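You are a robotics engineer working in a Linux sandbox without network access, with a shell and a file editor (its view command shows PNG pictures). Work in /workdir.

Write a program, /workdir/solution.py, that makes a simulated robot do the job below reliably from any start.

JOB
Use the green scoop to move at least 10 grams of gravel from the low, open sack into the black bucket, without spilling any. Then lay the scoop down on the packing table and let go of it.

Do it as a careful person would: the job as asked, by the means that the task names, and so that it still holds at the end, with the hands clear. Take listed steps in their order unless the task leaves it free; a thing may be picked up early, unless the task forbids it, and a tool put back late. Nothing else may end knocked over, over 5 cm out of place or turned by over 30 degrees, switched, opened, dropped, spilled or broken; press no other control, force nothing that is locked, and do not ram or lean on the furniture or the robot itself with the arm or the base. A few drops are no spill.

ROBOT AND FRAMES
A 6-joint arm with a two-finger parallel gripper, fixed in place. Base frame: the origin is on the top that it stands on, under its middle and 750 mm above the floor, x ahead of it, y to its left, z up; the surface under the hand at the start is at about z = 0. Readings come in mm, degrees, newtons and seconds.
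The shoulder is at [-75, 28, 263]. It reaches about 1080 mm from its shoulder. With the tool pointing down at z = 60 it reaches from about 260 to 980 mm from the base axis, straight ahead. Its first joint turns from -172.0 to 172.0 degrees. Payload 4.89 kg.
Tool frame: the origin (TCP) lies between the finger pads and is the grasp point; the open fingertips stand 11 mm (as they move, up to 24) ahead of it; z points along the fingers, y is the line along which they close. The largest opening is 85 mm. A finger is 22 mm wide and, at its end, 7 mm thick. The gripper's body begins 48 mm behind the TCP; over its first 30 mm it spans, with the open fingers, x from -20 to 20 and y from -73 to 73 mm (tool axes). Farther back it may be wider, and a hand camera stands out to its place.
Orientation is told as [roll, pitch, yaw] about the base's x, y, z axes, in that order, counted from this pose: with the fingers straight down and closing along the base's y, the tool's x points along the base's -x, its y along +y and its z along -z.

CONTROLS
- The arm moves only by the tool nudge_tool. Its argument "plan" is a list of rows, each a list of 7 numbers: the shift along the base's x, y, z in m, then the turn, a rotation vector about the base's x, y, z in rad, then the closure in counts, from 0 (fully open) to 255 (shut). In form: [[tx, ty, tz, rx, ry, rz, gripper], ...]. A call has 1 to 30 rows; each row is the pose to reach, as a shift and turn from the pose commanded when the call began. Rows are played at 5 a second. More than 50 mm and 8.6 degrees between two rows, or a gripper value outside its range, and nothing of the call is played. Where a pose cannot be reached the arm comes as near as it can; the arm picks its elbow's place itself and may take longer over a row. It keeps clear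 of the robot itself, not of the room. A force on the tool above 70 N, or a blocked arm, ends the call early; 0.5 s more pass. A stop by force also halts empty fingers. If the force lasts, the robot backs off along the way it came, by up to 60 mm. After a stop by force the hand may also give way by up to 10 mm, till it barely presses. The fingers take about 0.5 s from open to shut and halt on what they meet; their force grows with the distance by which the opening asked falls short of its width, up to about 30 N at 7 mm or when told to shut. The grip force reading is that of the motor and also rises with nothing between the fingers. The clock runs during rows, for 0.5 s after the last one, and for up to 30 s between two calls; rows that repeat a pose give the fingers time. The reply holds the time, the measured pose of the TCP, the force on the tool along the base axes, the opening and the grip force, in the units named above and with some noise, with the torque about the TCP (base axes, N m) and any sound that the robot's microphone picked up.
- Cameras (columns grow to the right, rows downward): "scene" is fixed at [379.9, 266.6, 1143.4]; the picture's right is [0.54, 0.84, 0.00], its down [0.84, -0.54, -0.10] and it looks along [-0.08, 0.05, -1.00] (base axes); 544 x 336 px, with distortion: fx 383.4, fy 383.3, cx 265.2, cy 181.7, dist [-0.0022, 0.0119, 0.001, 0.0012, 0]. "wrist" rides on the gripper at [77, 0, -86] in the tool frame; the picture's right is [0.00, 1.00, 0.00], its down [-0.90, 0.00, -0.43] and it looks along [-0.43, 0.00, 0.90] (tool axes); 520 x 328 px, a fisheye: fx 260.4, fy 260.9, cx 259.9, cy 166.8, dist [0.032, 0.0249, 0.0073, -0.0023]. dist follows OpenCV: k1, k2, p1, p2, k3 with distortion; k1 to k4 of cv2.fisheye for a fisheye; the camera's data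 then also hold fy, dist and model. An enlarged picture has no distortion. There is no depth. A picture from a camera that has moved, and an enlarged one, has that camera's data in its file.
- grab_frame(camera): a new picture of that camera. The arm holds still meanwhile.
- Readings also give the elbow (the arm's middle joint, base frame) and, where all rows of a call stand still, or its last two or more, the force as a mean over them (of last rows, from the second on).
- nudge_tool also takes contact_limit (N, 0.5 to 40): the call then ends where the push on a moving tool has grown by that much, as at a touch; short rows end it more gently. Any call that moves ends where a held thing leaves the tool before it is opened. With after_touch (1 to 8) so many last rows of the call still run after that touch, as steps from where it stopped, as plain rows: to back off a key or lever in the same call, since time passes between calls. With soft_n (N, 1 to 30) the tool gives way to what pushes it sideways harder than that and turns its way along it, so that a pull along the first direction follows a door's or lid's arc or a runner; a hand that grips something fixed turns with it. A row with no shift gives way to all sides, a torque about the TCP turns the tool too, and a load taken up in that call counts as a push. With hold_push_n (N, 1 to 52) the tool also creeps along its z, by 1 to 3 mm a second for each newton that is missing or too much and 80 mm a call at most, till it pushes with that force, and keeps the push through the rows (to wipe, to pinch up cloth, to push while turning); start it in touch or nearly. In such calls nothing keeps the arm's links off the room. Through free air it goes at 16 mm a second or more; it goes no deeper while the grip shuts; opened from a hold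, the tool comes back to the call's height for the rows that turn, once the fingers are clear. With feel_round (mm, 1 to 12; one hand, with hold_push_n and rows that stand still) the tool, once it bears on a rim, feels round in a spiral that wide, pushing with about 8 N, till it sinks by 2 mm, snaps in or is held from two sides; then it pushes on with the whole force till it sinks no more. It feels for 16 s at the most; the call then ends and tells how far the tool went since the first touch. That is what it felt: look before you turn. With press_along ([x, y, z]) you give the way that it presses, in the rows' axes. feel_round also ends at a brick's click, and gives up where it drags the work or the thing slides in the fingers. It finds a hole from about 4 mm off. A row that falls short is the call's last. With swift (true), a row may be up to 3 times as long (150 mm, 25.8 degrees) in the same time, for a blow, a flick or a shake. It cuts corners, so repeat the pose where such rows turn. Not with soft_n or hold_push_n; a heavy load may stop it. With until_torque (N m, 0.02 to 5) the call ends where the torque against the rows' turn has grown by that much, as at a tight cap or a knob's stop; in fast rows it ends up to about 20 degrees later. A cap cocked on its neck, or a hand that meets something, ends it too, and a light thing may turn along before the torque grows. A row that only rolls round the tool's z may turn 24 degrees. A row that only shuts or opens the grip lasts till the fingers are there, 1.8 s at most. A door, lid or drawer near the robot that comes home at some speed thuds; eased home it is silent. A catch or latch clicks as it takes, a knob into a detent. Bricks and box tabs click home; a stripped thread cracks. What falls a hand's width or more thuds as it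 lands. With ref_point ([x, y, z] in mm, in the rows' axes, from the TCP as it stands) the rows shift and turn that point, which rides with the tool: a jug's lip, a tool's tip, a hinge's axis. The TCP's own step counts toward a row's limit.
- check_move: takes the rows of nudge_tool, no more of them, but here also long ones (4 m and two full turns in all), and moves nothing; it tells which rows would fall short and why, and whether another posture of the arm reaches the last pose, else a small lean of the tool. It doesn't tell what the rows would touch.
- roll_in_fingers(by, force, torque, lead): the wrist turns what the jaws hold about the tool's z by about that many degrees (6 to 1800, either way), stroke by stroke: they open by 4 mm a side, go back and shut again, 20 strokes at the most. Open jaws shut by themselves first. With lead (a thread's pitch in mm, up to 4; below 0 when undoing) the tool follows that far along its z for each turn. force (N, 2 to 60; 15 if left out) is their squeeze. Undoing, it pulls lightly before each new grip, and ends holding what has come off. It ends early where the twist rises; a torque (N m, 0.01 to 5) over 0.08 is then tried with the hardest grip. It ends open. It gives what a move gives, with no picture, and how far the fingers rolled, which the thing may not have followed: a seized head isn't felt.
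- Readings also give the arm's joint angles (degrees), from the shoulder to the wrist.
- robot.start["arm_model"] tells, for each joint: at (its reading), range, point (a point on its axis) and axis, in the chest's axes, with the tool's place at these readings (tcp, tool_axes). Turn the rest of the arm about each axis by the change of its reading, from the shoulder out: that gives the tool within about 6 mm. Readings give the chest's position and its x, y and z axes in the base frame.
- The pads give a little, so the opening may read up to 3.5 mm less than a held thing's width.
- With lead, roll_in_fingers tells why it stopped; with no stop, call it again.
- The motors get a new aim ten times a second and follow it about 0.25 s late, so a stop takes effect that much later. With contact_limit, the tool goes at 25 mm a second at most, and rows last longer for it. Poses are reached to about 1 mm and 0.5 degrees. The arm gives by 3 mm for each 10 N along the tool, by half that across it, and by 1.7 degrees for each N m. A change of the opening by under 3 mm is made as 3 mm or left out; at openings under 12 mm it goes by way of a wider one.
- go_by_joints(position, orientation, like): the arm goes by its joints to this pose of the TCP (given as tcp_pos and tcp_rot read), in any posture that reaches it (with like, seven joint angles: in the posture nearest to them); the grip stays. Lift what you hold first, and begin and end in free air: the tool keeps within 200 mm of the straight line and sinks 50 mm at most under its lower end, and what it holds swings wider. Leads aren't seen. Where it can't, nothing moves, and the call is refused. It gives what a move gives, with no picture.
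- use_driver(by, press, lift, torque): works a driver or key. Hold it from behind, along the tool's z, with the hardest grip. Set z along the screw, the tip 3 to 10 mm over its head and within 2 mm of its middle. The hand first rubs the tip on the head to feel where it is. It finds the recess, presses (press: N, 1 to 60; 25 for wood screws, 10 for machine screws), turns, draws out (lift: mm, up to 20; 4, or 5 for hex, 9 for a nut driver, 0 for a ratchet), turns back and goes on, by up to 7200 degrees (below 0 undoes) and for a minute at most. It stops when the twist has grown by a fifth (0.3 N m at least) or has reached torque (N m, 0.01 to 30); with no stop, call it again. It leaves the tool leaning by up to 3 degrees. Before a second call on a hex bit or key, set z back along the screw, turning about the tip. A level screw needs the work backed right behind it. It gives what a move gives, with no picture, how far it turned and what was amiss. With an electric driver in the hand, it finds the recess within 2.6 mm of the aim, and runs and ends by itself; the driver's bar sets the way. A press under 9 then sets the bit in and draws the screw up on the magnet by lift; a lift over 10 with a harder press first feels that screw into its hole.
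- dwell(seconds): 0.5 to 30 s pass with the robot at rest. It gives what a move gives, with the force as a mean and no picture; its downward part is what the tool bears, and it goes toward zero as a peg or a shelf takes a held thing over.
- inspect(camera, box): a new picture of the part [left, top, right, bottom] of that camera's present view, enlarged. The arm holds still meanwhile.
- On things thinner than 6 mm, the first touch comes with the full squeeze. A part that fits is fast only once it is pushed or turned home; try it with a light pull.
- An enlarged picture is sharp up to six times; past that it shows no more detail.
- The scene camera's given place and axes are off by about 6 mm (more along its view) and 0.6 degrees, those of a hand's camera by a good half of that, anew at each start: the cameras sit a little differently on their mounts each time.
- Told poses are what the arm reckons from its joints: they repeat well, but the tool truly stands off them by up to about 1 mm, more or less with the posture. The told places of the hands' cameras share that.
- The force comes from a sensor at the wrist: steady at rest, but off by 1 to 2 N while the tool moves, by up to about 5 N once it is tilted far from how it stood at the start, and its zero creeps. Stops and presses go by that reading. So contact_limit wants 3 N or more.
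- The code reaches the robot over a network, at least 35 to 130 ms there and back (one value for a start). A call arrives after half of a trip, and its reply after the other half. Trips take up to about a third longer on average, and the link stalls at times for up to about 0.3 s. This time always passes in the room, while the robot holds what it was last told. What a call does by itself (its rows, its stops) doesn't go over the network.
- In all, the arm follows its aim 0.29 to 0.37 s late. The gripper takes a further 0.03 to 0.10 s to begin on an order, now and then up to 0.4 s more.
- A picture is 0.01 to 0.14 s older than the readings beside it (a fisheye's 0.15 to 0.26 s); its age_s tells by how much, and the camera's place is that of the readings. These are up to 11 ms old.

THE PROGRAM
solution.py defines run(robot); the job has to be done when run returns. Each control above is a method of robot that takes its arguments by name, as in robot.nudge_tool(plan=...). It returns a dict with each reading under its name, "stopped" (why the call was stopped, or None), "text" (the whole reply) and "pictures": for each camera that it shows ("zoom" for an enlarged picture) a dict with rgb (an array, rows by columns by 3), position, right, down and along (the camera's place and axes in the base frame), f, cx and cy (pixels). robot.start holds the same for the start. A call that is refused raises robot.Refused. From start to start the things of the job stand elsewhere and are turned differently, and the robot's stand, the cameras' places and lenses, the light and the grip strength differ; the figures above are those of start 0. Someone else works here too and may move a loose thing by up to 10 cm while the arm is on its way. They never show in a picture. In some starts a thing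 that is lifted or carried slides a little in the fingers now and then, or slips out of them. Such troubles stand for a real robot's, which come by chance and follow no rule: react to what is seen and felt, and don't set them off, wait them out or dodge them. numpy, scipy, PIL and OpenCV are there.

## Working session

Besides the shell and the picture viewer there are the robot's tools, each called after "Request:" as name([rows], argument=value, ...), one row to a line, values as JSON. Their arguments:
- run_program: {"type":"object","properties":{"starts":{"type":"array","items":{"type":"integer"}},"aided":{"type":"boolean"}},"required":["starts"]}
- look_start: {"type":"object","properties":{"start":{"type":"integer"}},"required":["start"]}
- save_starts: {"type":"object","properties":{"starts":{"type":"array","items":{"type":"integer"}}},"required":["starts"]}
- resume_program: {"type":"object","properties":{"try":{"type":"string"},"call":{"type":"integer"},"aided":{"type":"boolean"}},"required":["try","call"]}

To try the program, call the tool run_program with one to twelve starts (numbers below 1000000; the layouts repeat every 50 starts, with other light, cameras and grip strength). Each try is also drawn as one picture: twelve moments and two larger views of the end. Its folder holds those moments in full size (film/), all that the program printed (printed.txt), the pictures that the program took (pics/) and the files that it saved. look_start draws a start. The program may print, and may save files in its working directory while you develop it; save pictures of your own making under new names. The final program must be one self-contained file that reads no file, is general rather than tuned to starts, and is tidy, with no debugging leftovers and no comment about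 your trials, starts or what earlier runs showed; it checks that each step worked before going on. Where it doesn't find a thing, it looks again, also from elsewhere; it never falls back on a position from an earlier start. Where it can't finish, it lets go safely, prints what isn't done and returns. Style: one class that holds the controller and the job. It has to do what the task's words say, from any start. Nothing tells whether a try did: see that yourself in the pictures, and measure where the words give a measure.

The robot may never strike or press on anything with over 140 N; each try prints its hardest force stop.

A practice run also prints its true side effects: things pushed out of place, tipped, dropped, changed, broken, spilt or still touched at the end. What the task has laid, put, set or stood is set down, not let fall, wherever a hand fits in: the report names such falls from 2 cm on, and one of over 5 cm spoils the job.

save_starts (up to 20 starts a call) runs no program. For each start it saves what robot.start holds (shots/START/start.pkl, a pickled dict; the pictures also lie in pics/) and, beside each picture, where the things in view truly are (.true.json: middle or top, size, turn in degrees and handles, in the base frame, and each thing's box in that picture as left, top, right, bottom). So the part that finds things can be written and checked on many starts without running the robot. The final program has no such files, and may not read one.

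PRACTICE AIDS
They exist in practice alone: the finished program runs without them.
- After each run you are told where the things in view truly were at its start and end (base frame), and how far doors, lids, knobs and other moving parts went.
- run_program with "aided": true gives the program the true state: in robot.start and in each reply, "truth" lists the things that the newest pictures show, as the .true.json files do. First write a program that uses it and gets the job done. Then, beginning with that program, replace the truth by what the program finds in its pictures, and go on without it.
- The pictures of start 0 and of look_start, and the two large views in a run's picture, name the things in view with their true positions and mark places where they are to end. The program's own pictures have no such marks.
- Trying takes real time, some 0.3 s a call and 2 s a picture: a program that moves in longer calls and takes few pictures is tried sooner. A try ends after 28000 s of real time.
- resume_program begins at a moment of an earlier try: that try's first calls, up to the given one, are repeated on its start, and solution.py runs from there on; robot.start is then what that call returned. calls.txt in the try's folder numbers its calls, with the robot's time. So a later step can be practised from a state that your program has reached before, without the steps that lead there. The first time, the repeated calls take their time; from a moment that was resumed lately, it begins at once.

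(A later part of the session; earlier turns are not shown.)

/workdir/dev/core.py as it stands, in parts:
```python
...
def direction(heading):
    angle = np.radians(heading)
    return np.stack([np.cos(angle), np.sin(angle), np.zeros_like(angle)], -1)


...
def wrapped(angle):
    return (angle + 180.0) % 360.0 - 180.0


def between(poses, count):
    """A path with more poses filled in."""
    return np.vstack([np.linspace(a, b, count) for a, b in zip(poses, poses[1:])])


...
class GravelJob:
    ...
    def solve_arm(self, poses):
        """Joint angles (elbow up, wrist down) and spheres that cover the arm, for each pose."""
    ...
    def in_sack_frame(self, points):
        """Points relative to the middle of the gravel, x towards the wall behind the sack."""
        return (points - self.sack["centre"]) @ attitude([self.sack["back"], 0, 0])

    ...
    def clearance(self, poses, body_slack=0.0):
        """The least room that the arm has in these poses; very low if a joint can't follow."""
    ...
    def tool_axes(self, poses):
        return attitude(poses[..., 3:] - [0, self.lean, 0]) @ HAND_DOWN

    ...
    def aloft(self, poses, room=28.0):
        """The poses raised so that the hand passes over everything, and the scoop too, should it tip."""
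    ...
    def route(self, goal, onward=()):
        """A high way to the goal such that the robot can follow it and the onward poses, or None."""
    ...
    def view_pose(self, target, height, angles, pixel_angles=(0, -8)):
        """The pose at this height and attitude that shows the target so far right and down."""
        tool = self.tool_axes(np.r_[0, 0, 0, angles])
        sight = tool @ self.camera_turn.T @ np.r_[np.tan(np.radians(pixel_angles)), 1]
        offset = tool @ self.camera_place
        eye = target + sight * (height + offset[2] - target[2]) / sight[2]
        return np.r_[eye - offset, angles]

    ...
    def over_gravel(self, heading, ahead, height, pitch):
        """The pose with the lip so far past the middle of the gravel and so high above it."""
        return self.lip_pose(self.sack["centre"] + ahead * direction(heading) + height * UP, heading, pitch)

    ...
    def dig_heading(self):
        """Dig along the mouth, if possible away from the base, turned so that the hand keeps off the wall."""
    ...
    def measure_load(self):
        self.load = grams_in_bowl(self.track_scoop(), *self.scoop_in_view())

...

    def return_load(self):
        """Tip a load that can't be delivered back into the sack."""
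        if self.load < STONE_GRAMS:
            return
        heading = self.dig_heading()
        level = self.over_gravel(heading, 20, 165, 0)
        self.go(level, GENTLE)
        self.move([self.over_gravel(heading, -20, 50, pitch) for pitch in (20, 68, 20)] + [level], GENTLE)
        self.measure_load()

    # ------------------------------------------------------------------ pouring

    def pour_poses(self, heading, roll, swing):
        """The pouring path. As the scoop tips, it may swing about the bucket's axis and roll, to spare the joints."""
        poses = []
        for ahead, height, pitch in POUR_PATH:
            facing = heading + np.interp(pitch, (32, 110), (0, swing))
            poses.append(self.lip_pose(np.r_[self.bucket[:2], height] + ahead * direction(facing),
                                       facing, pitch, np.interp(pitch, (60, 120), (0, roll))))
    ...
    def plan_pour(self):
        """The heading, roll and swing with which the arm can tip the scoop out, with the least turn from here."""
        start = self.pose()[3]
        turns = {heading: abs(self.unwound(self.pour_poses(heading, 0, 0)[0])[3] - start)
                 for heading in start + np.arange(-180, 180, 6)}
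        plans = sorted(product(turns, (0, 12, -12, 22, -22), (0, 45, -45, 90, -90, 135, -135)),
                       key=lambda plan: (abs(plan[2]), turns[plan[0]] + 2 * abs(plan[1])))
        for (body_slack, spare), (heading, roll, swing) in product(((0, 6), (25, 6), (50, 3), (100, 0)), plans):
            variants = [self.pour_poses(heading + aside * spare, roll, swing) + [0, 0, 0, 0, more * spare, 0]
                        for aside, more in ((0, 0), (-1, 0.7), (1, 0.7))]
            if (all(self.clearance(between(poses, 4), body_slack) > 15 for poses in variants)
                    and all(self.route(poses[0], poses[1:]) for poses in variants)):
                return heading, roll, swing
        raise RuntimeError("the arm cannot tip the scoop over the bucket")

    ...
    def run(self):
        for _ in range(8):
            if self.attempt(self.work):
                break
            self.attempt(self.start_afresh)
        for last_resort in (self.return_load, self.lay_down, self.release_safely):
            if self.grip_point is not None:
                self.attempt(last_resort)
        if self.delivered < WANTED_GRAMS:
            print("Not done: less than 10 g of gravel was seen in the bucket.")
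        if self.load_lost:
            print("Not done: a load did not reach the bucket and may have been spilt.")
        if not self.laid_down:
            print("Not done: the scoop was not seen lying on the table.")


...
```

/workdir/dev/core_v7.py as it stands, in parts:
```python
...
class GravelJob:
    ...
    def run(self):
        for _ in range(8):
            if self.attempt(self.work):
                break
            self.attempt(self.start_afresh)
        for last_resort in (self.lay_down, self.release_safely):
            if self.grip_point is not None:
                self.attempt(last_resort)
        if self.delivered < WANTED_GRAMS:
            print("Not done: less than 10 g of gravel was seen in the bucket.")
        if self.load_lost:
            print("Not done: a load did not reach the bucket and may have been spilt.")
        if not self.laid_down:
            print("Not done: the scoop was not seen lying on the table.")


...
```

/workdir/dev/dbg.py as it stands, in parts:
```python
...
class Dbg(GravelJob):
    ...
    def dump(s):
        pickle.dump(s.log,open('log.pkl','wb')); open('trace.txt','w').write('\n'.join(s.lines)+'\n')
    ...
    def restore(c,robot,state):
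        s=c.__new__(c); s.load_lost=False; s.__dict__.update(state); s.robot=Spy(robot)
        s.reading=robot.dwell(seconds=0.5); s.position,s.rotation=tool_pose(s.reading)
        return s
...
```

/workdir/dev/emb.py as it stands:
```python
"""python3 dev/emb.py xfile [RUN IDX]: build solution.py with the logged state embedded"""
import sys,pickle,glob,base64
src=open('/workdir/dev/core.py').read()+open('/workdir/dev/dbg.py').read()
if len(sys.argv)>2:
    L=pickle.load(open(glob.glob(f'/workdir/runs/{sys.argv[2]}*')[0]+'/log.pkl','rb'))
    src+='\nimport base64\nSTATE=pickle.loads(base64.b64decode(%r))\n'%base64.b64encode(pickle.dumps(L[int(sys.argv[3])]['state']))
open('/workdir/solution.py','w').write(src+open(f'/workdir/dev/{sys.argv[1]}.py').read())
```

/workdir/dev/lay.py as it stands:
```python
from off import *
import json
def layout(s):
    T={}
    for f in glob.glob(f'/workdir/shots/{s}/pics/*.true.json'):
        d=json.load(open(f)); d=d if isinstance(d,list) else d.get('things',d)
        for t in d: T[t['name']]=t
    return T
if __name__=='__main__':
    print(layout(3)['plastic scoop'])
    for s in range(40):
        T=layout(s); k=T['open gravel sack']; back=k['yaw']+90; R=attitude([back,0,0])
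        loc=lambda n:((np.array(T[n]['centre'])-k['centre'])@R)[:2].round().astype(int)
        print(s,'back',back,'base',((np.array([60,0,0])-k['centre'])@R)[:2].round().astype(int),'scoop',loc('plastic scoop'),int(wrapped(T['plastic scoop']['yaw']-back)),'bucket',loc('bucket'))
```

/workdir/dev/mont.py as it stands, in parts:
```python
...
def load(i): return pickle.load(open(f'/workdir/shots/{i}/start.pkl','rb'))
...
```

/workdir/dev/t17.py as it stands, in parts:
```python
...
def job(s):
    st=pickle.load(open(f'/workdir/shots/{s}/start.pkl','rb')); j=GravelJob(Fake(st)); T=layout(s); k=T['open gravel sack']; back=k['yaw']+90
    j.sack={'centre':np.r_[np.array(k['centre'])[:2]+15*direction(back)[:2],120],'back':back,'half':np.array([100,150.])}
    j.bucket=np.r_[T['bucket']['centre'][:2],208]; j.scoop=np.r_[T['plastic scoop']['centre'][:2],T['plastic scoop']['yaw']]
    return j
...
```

```bash
cd /workdir && cp dev/core.py dev/core_v8.py && cp dev/core.py solution.py && for r in 042_start47 042_start97 042_start0; do echo == $r; grep -h "^check\|DONE hover\|DONE sight_b\|DONE pour\|DONE check_b\|DONE lay" runs/$r/trace.txt | cut -c1-170; grep -h "play" runs/$r/trace.txt | grep "clr -\|clr [0-9]$" | cut -c1-150; done; grep -n "grab_frame" runs/042_start47/calls.txt | sed -n 17,20p; python3 - <<'EOF'
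import pickle
L=pickle.load(open('/workdir/runs/042_start47/log.pkl','rb'))
print([(i,l['tag'],l['reading']['t']) for i,l in enumerate(L)][12:22])
EOF
```

```text
== 042_start47
DONE hover_over_bucket 80.0 () (np.float64(163.0279788687877), 0, -135) load 23.4 delivered 0.0 lean 51.1 scoop [486.7 -43.1 208.4] 
DONE pour 106.7 () 163.0279788687877 load 0.0 delivered 0.0 lean 51.1 scoop [486.7 -43.1 208.4] 
DONE check_bucket 110.0 (np.float64(163.0279788687877),) None load 0.0 delivered 66.0 lean 51.1 scoop [486.7 -43.1 208.4] 
DONE lay_down 134.5 () None load 0.0 delivered 66.0 lean 0.0 scoop [451.4 -85.4 269.5] 
== 042_start97
DONE hover_over_bucket 78.0 () (np.float64(162.329994392667), 0, -135) load 14.2 delivered 0.0 lean 50.8 scoop [488.7 -44.2 209.9] 
DONE pour 128.9 () 162.329994392667 load 0.0 delivered 0.0 lean 50.8 scoop [488.7 -44.2 209.9] 
DONE check_bucket 132.1 (np.float64(162.329994392667),) None load 0.0 delivered 54.0 lean 50.8 scoop [488.7 -44.2 209.9] 
DONE lay_down 155.9 () None load 0.0 delivered 54.0 lean 0.0 scoop [459.5 -86.4 269.2] 
== 042_start0
DONE hover_over_bucket 100.7 () (np.float64(217.075836851154), 22, -90) load 42.2 delivered 0.0 lean 60.5 scoop [180.6 554.7  -3.8] 
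DONE pour 125.6 () 217.075836851154 load 0.0 delivered 0.0 lean 62.0 scoop [180.6 554.7  -3.8] 
DONE check_bucket 128.8 (np.float64(217.075836851154),) None load 0.0 delivered 90.0 lean 62.0 scoop [180.6 554.7  -3.8] 
DONE lay_down 153.4 () None load 0.0 delivered 90.0 lean 0.0 scoop [125.4 539.4   2.3] 
  play take_scoop 39.0 [134.7, 557.7, 40.2] [-0.2, 0.1, 176.0] [-0.2, 0.6, 0.3] [-0.08, -0.02, -0.02] 62.0 0.1 clr 4
  play take_scoop 41.0 [134.7, 557.7, 40.3] [-0.2, 0.1, 176.0] [-0.4, 0.6, 0.4] [-0.09, -0.05, -0.03] 35.3 30.1 clr 4
  play hover_over_bucket 93.4 [421.4, 374.0, 323.8] [0.1, 59.1, -37.9] [-0.3, 3.4, 1.0] [-0.54, -0.33, 0.29] 35.3 29.3 clr -7
46:46 61.0 s grab_frame
48:48 63.8 s grab_frame
50:50 67.0 s grab_frame
52:52 70.8 s grab_frame
[(12, 'take_scoop', 35.0), (13, 'fill_scoop', 39.2), (14, 'dig', 46.7), (15, 'dig', 57.6), (16, 'dig', 60.9), (17, 'dig', 63.7), (18, 'dig', 66.9), (19, 'fill_scoop', 70.7), (20, 'hover_over_bucket', 77.6), (21, 'hover_over_bucket', 80.0)]
```

View /workdir/runs/042_start47/film.png

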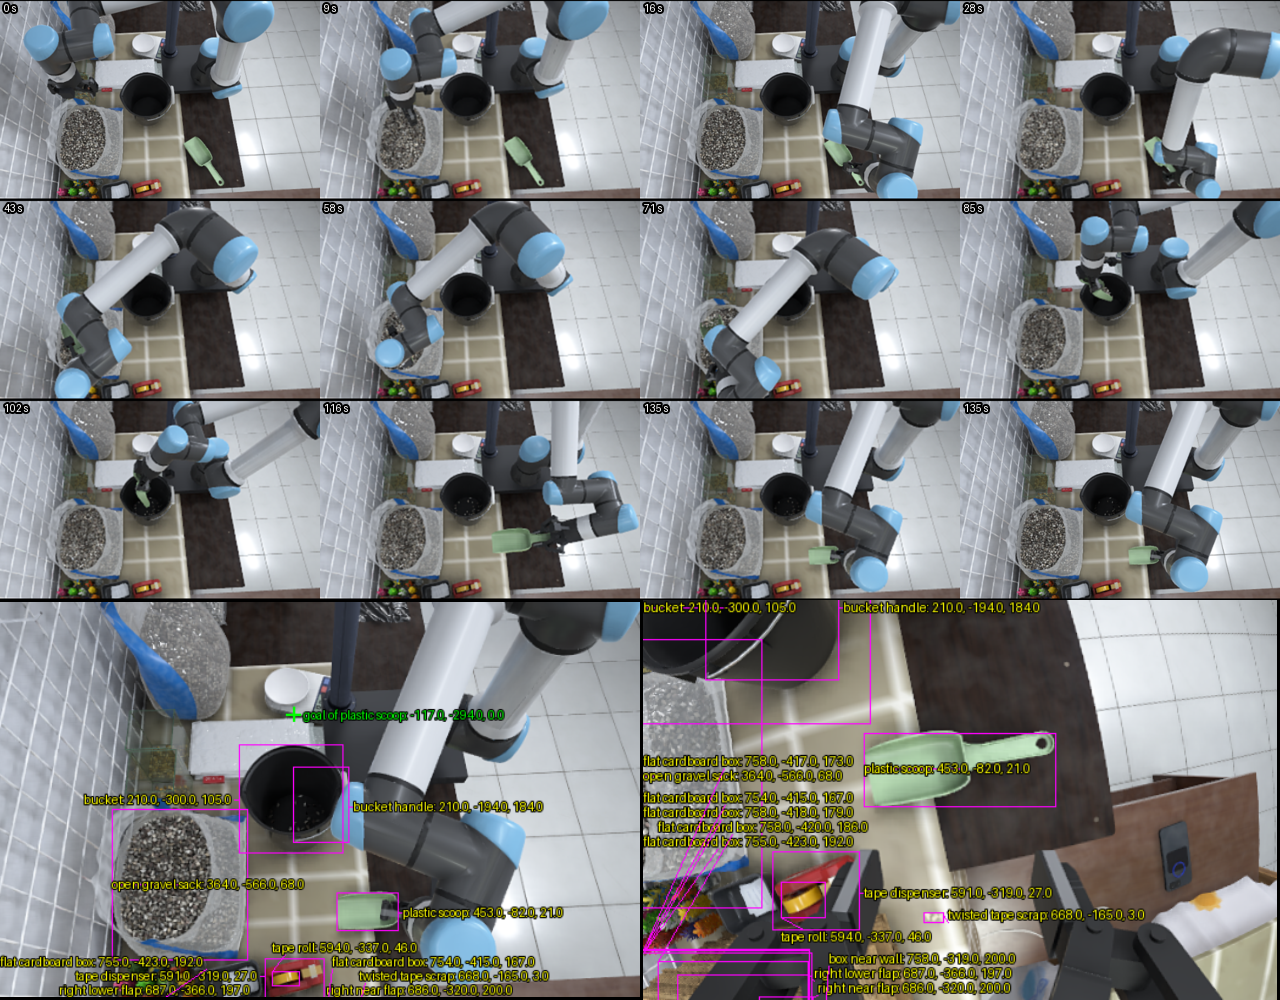

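```bash
cd /workdir && python3 - <<'EOF'
s=open('dev/core.py').read()
a=s.index('        for (body_slack, spare), (heading, roll, swing) in product('); b=s.index('        raise RuntimeError("the arm cannot tip the scoop')
s=s[:a]+'''        for body_slack, spare, most_swing in ((0, 6, 0), (25, 6, 0), (25, 6, 135), (50, 3, 135), (100, 0, 135)):
            for heading, roll, swing in takewhile(lambda plan: abs(plan[2]) <= most_swing, plans):
                variants = [self.pour_poses(heading + aside * spare, roll, swing) + [0, 0, 0, 0, more * spare, 0]
                            for aside, more in ((0, 0), (-1, 0.7), (1, 0.7))]
                if (all(self.clearance(between(poses, 4), body_slack) > 15 for poses in variants)
                        and all(self.route(poses[0], poses[1:]) for poses in variants)):
                    return heading, roll, swing
'''+s[b:]
open('dev/core.py','w').write(s)
EOF
awk 'length>120' dev/core.py; cd dev && cat > t56.py <<'EOF'
from t17 import *
rng=np.random.default_rng(0)
def wall(j,way):
    J,C,R=j.solve_arm(np.array(way)); return (j.in_sack_frame(C)[...,0]+R).max()
def at(j,p): j.position=p[:3]; j.rotation=j.tool_axes(p)
res=[]
for s in (0,2,4,6,7,26,37,47):
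    j=job(s); b0=j.bucket.copy(); s0=j.scoop.copy()
    for k in range(6):
        j.bucket=b0+(rng.uniform(40,100)*direction(np.float64(rng.uniform(0,360))) if k else 0)
        if np.linalg.norm((j.bucket-j.base)[:2])<260: continue
        j.lean=35.; j.grip_point=np.array([-50,0,34.]); w0=0
        h=j.dig_heading(); across=30*np.sign(wrapped(h-j.sack['back']))
        for sh in range(0,360,45):
            at(j,j.aloft([np.r_[s0[:2],330,sh,10,0]])[0]); v=j.view_pose(j.sack['centre'],350,[h,10,0],(across,-3)); w0=max(w0,wall(j,j.route(v)))
        j.lean=(57.,50.,66.)[k%3]; j.grip_point=np.array([-60,0,34.])
        h=j.dig_heading(); at(j,j.over_gravel(h,20,165,0))
        try: plan=j.plan_pour()
        except RuntimeError: print(s,j.bucket,'NONE'); continue
        w=wall(j,j.route(j.pour_poses(*plan)[0]))
        if k==0 or w>50 or w0>100: print(s,j.bucket[:2].round(),j.lean,'h',round(wrapped(plan[0]-j.sack['back'])),plan[1:],'carry reaches',round(w),'to sack reaches',round(w0))
EOF
python3 t56.py; cat > x15.py <<'EOF'
class Faulty(Dbg):
    def plan_pour(s): raise RuntimeError('injected')
def run(robot):
    j=Faulty.restore(robot,STATE)
    j.measure_load()
    try: j.run()
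    finally: j.dump(); print('load',j.load)
EOF
cd .. && python3 dev/emb.py x15 042_start47 19
```

```text
0 [206. 353.] 57.0 h 149 (0, 0) carry reaches -15 to sack reaches 0
2 [300. 360.] 57.0 h 95 (0, 0) carry reaches -21 to sack reaches 0
2 [211. 336.] 50.0 h -163 (22, -45) carry reaches 51 to sack reaches 0
4 [267. 291.] 57.0 h 107 (12, 0) carry reaches -21 to sack reaches 0
6 [300. 260.] 57.0 h 101 (0, 0) carry reaches -21 to sack reaches 0
7 [266. 363.] 57.0 h 101 (0, 0) carry reaches -21 to sack reaches 0
26 [244. 383.] 57.0 h 119 (0, 0) carry reaches -21 to sack reaches 0
37 [441.  28.] 57.0 h 95 (0, 0) carry reaches -21 to sack reaches 0
47 [ 210. -300.] 57.0 h -101 (0, -135) carry reaches -21 to sack reaches 0
```

Request:
resume_program(try="042_start47", call=52, aided=true)

```text
start 47: the program ran to its end; ended at 138 s after 49 calls; force stops 0; side effects: spilled 6 ml or g; spilled 6 ml, and the words allow no drop; something was spilt; picture: runs/043_start47/film.png
truly, at the start (base frame, mm): plastic scoop middle [486.0, -42.0, 21.0], turned -151.0 degrees; open gravel sack middle [364.0, -566.0, 68.0], turned -180.0 degrees; bucket middle [210.0, -300.0, 105.0], turned -180.0 degrees; packing table top top [-117.0, -294.0, 0.0], turned 180.0 degrees; sack collar middle [364.0, -659.0, 166.0], its own corners [[516.0, -567.0, 131.0], [214.0, -566.0, 131.0], [282.0, -694.0, 226.0], [464.0, -692.0, 211.0]], 18% lying open; small glass tank middle [128.0, -628.0, 83.0], turned 180.0 degrees; bucket handle middle [210.0, -194.0, 184.0], turned to 93.0 degrees (shut 93.0, open -93.0); right upper flap middle [688.0, -482.0, 200.0], turned to 0.4 degrees (shut 90.0, open 0.0); right far flap middle [688.0, -528.0, 197.0],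 turned to 0.0 degrees (shut 90.0, open 0.0)
truly, at the end (base frame, mm): plastic scoop middle [453.0, -81.0, 22.0], turned -90.0 degrees; open gravel sack middle [364.0, -566.0, 68.0], turned 180.0 degrees; bucket middle [210.0, -300.0, 105.0], turned -180.0 degrees; packing table top top [-117.0, -294.0, 0.0], turned 180.0 degrees; right near flap middle [686.0, -320.0, 200.0], turned to 0.1 degrees (shut 90.0, open 0.0); right lower flap middle [687.0, -366.0, 197.0], turned to 0.0 degrees (shut 90.0, open 0.0); bucket handle middle [210.0, -194.0, 184.0], turned to 93.0 degrees (shut 93.0, open -93.0); box near wall middle [758.0, -319.0, 200.0], turned to -0.0 degrees (shut 0.0, open 90.0); twisted tape scrap middle [668.0, -165.0, 3.0], turned 158.0 degrees; tape roll middle [594.0, -337.0, 46.0], turned to -0.0 degrees (shut 0.0, open 360.0); tape dispenser middle [591.0, -319.0, 27.0], turned -169.0 degrees; flat cardboard box middle [755.0, -423.0, 192.0], turned 179.0 degrees; flat cardboard box middle [758.0, -420.0, 186.0], turned -179.0 degrees; flat cardboard box middle [758.0, -418.0, 179.0], turned -180.0 degrees; flat cardboard box middle [754.0, -415.0, 167.0], turned 180.0 degrees; flat cardboard box middle [758.0, -417.0, 173.0], turned -179.0 degrees
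truly, parts that move: bucket handle turns from 93 (shut) to -93 (open) degrees: 93 at the start, 93 to 93 on the way, 93 at the end; right upper flap turns from 90 (shut) to 0 (open) degrees: 0.4 at the start, 0.4 to 0.4 on the way, 0.4 at the end; right far flap turns from 90 (shut) to 0 (open) degrees: 0 at the start, 0 to 0 on the way, 0 at the end; right lower flap turns from 90 (shut) to 0 (open) degrees: 0 at the start, 0 to 0 on the way, 0 at the end; right near flap turns from 90 (shut) to 0 (open) degrees: 0.1 at the start, 0.1 to 0.1 on the way, 0.1 at the end; box near wall turns from 0 (shut) to 90 (open) degrees: -0 at the start, -0 to -0 on the way, -0 at the end; tape roll turns from 0 (shut) to 360 (open) degrees: -0 at the start, -0 to -0 on the way, -0 at the end; left near flap turns from 90 (shut) to 0 (open) degrees: 0.1 at the start, 0.1 to 0.1 on the way, 0.1 at the end
Trouble: injected.
Trouble: injected.
Trouble: injected.
Trouble: injected.
Trouble: injected.
Trouble: injected.
Trouble: injected.
Trouble: injected.
Not done: less than 10 g of gravel was seen in the bucket.
Not done: a load did not reach the bucket and may have been spilt.
load 0.0
```

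```bash
cd /workdir && cp dev/core.py solution.py && grep -v "^  File\|^    \|^Traceback\|^$\|injected\|play  " runs/043_start47/trace.txt | cut -c1-170 | tail -22; python3 - <<'EOF'
import pickle,cv2,numpy as np
L=pickle.load(open('/workdir/runs/043_start47/log.pkl','rb'))
print([(i,l['tag'],l['reading']['t'],round(l['state']['load'],1)) for i,l in enumerate(L)])
idx=[8,9,len(L)-4,len(L)-2]
cv2.imwrite('/workdir/dev/a.png',np.hstack([L[i]['pic']['rgb'][:260,110:410,::-1] for i in idx]))
EOF
```

```text
track 8 fill_scoop [-41.1   0.   32.1] 51.1 q 0.84 lip [ 341.7 -590.7  289. ] pitch -0.2 c [ 455.9 -537.2  308.1] ([455.0, -538.0, 311.0], -155.0, 1)
  play fill_scoop 101.7 [493.1, -519.8, 318.6] [0.1, 51.3, 25.2] [-3.0, -2.5, -2.4] [0.11, -0.24, -0.09] 35.7 34.9 clr 63
  play fill_scoop 103.6 [494.3, -520.0, 318.5] [0.1, 51.1, 25.2] [-3.0, -2.2, -2.3] [0.1, -0.26, -0.06] 35.7 34.4 clr 63
  play fill_scoop 108.6 [410.6, -559.0, 339.3] [0.4, -17.0, 25.0] [1.2, 0.0, -0.7] [0.06, 0.17, 0.01] 35.7 34.8 clr -7
  play fill_scoop 113.6 [494.5, -519.6, 318.8] [-0.1, 51.1, 24.8] [-3.0, -2.1, -2.6] [0.09, -0.23, -0.07] 35.7 34.6 clr 63
track 9 fill_scoop [-41.1   0.   32.1] 51.1 q 0.87 lip [ 342.4 -590.6  288.5] pitch 0.0 c [ 456.6 -537.3  308. ] ([454.0, -538.0, 310.0], -155.0, 0)
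  play fill_scoop 115.5 [494.5, -519.6, 318.7] [-0.1, 51.1, 24.8] [-3.0, -2.1, -2.5] [0.1, -0.24, -0.06] 35.7 34.5 clr 63
track 10 lay_down [-41.1   0.   32.1] 51.1 q 0.94 lip [ 342.4 -590.6  288.5] pitch 0.0 c [ 456.6 -537.3  308. ] ([454.0, -538.0, 309.0], -155.0, 0)
  play lay_down 119.7 [453.2, -43.4, 309.5] [-0.1, 46.8, 89.8] [-0.2, -1.1, -1.0] [0.16, 0.05, 0.04] 35.3 34.4 clr 212
track 11 lay_down [-52.1   0.   33.4] 55.0 q 0.84 lip [ 452.9 -215.8  254.5] pitch 7.9 c [452.9 -93.6 291.1] ([453.0, -94.0, 293.0], -90.0, 7)
bucket 11 True 0.59 [ 206.9 -303.   208. ]
  play lay_down 122.8 [453.4, -43.3, 108.7] [-0.4, 50.9, 89.6] [-0.6, -1.1, -0.6] [0.18, 0.03, 0.1] 35.3 35.3 clr 142
track 12 lay_down [-52.1   0.   33.4] 55.0 q 0.77 lip [ 452.9 -219.1   65. ] pitch 4.0 c [452.9 -94.8  93.2] ([453.0, -95.0, 96.0], -90.0, 3)
  play lay_down 127.6 [453.5, -29.3, 34.1] [-0.4, 51.3, 89.6] [-0.8, -0.7, 0.4] [-0.12, 0.05, 0.05] 35.3 34.2 clr 157
track 13 lay_down [-51.2   0.   31.6] 53.5 q 0.94 lip [ 452.9 -205.7   -3.8] pitch 2.4 c [452.9 -80.6  21. ] ([453.0, -82.0, 23.0], -90.0, 1)
  play lay_down 129.7 [453.5, -29.4, 34.1] [-0.4, 50.7, 89.6] [-0.5, -1.2, 0.4] [0.02, 0.03, 0.07] 61.6 0.0 clr 157
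  play lay_down 133.1 [453.7, -29.8, 310.0] [-0.4, 50.7, 89.5] [-0.9, -0.8, 0.0] [-0.02, 0.01, 0.11] 61.6 0.0 clr 217
  play lay_down 137.7 [513.4, -95.1, 329.7] [-0.1, 19.9, -12.0] [-1.9, -0.7, -0.9] [0.09, -0.22, -0.04] 61.6 0.1 clr 235
bucket 14 False 0.15 [ 206.9 -303.   208. ]
bucket 15 True 0.64 [ 206.9 -303.   208. ]
scoop 15 [455.  -82.4 269.4] ([455.0, -81.0, 22.0], -90.0, 3)
DONE lay_down 137.7 () None load 0.0 delivered 0.0 lean 0.0 scoop [455.  -82.4 269.4] 
[(0, 'fill_scoop', 72.0, 0.0), (1, 'fill_scoop', 75.5, np.float64(26.0)), (2, 'fill_scoop', 78.9, np.float64(26.1)), (3, 'fill_scoop', 82.4, np.float64(24.6)), (4, 'fill_scoop', 85.8, np.float64(24.4)), (5, 'fill_scoop', 89.3, np.float64(25.5)), (6, 'fill_scoop', 92.8, np.float64(26.2)), (7, 'fill_scoop', 96.3, np.float64(24.7)), (8, 'fill_scoop', 99.8, np.float64(24.6)), (9, 'fill_scoop', 113.6, np.float64(26.4)), (10, 'lay_down', 115.5, np.float64(25.3)), (11, 'lay_down', 119.7, np.float64(25.3)), (12, 'lay_down', 122.8, np.float64(25.3)), (13, 'lay_down', 127.6, np.float64(25.3)), (14, 'lay_down', 137.7, 0.0), (15, 'lay_down', 137.7, 0.0)]
```

View /workdir/dev/a.png

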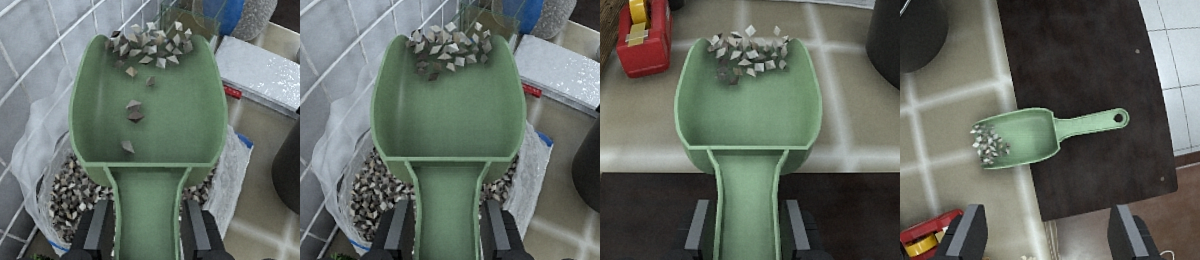

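```bash
cd /workdir && python3 - <<'EOF'
s=open('dev/core.py').read()
a=s.index('    def return_load'); b=s.index('    # ------------------------------------------------------------------ pouring')
s=s[:a]+s[b:]
s=s.replace('(self.return_load, self.lay_down, self.release_safely)','(self.lay_down, self.release_safely)')
assert 'return_load' not in s
open('dev/core.py','w').write(s)
EOF
awk 'length>120' dev/core.py; cp dev/core.py dev/core_v9.py; cp dev/core.py solution.py; python3 -c "import solution"; diff dev/core_v7.py solution.py | grep -c '^[<>]'; grep -n "print(" solution.py
```

```text
82
1221:            print(f"Trouble: {trouble}.")
1234:            print("Not done: less than 10 g of gravel was seen in the bucket.")
1236:            print("Not done: a load did not reach the bucket and may have been spilt.")
1238:            print("Not done: the scoop was not seen lying on the table.")
```

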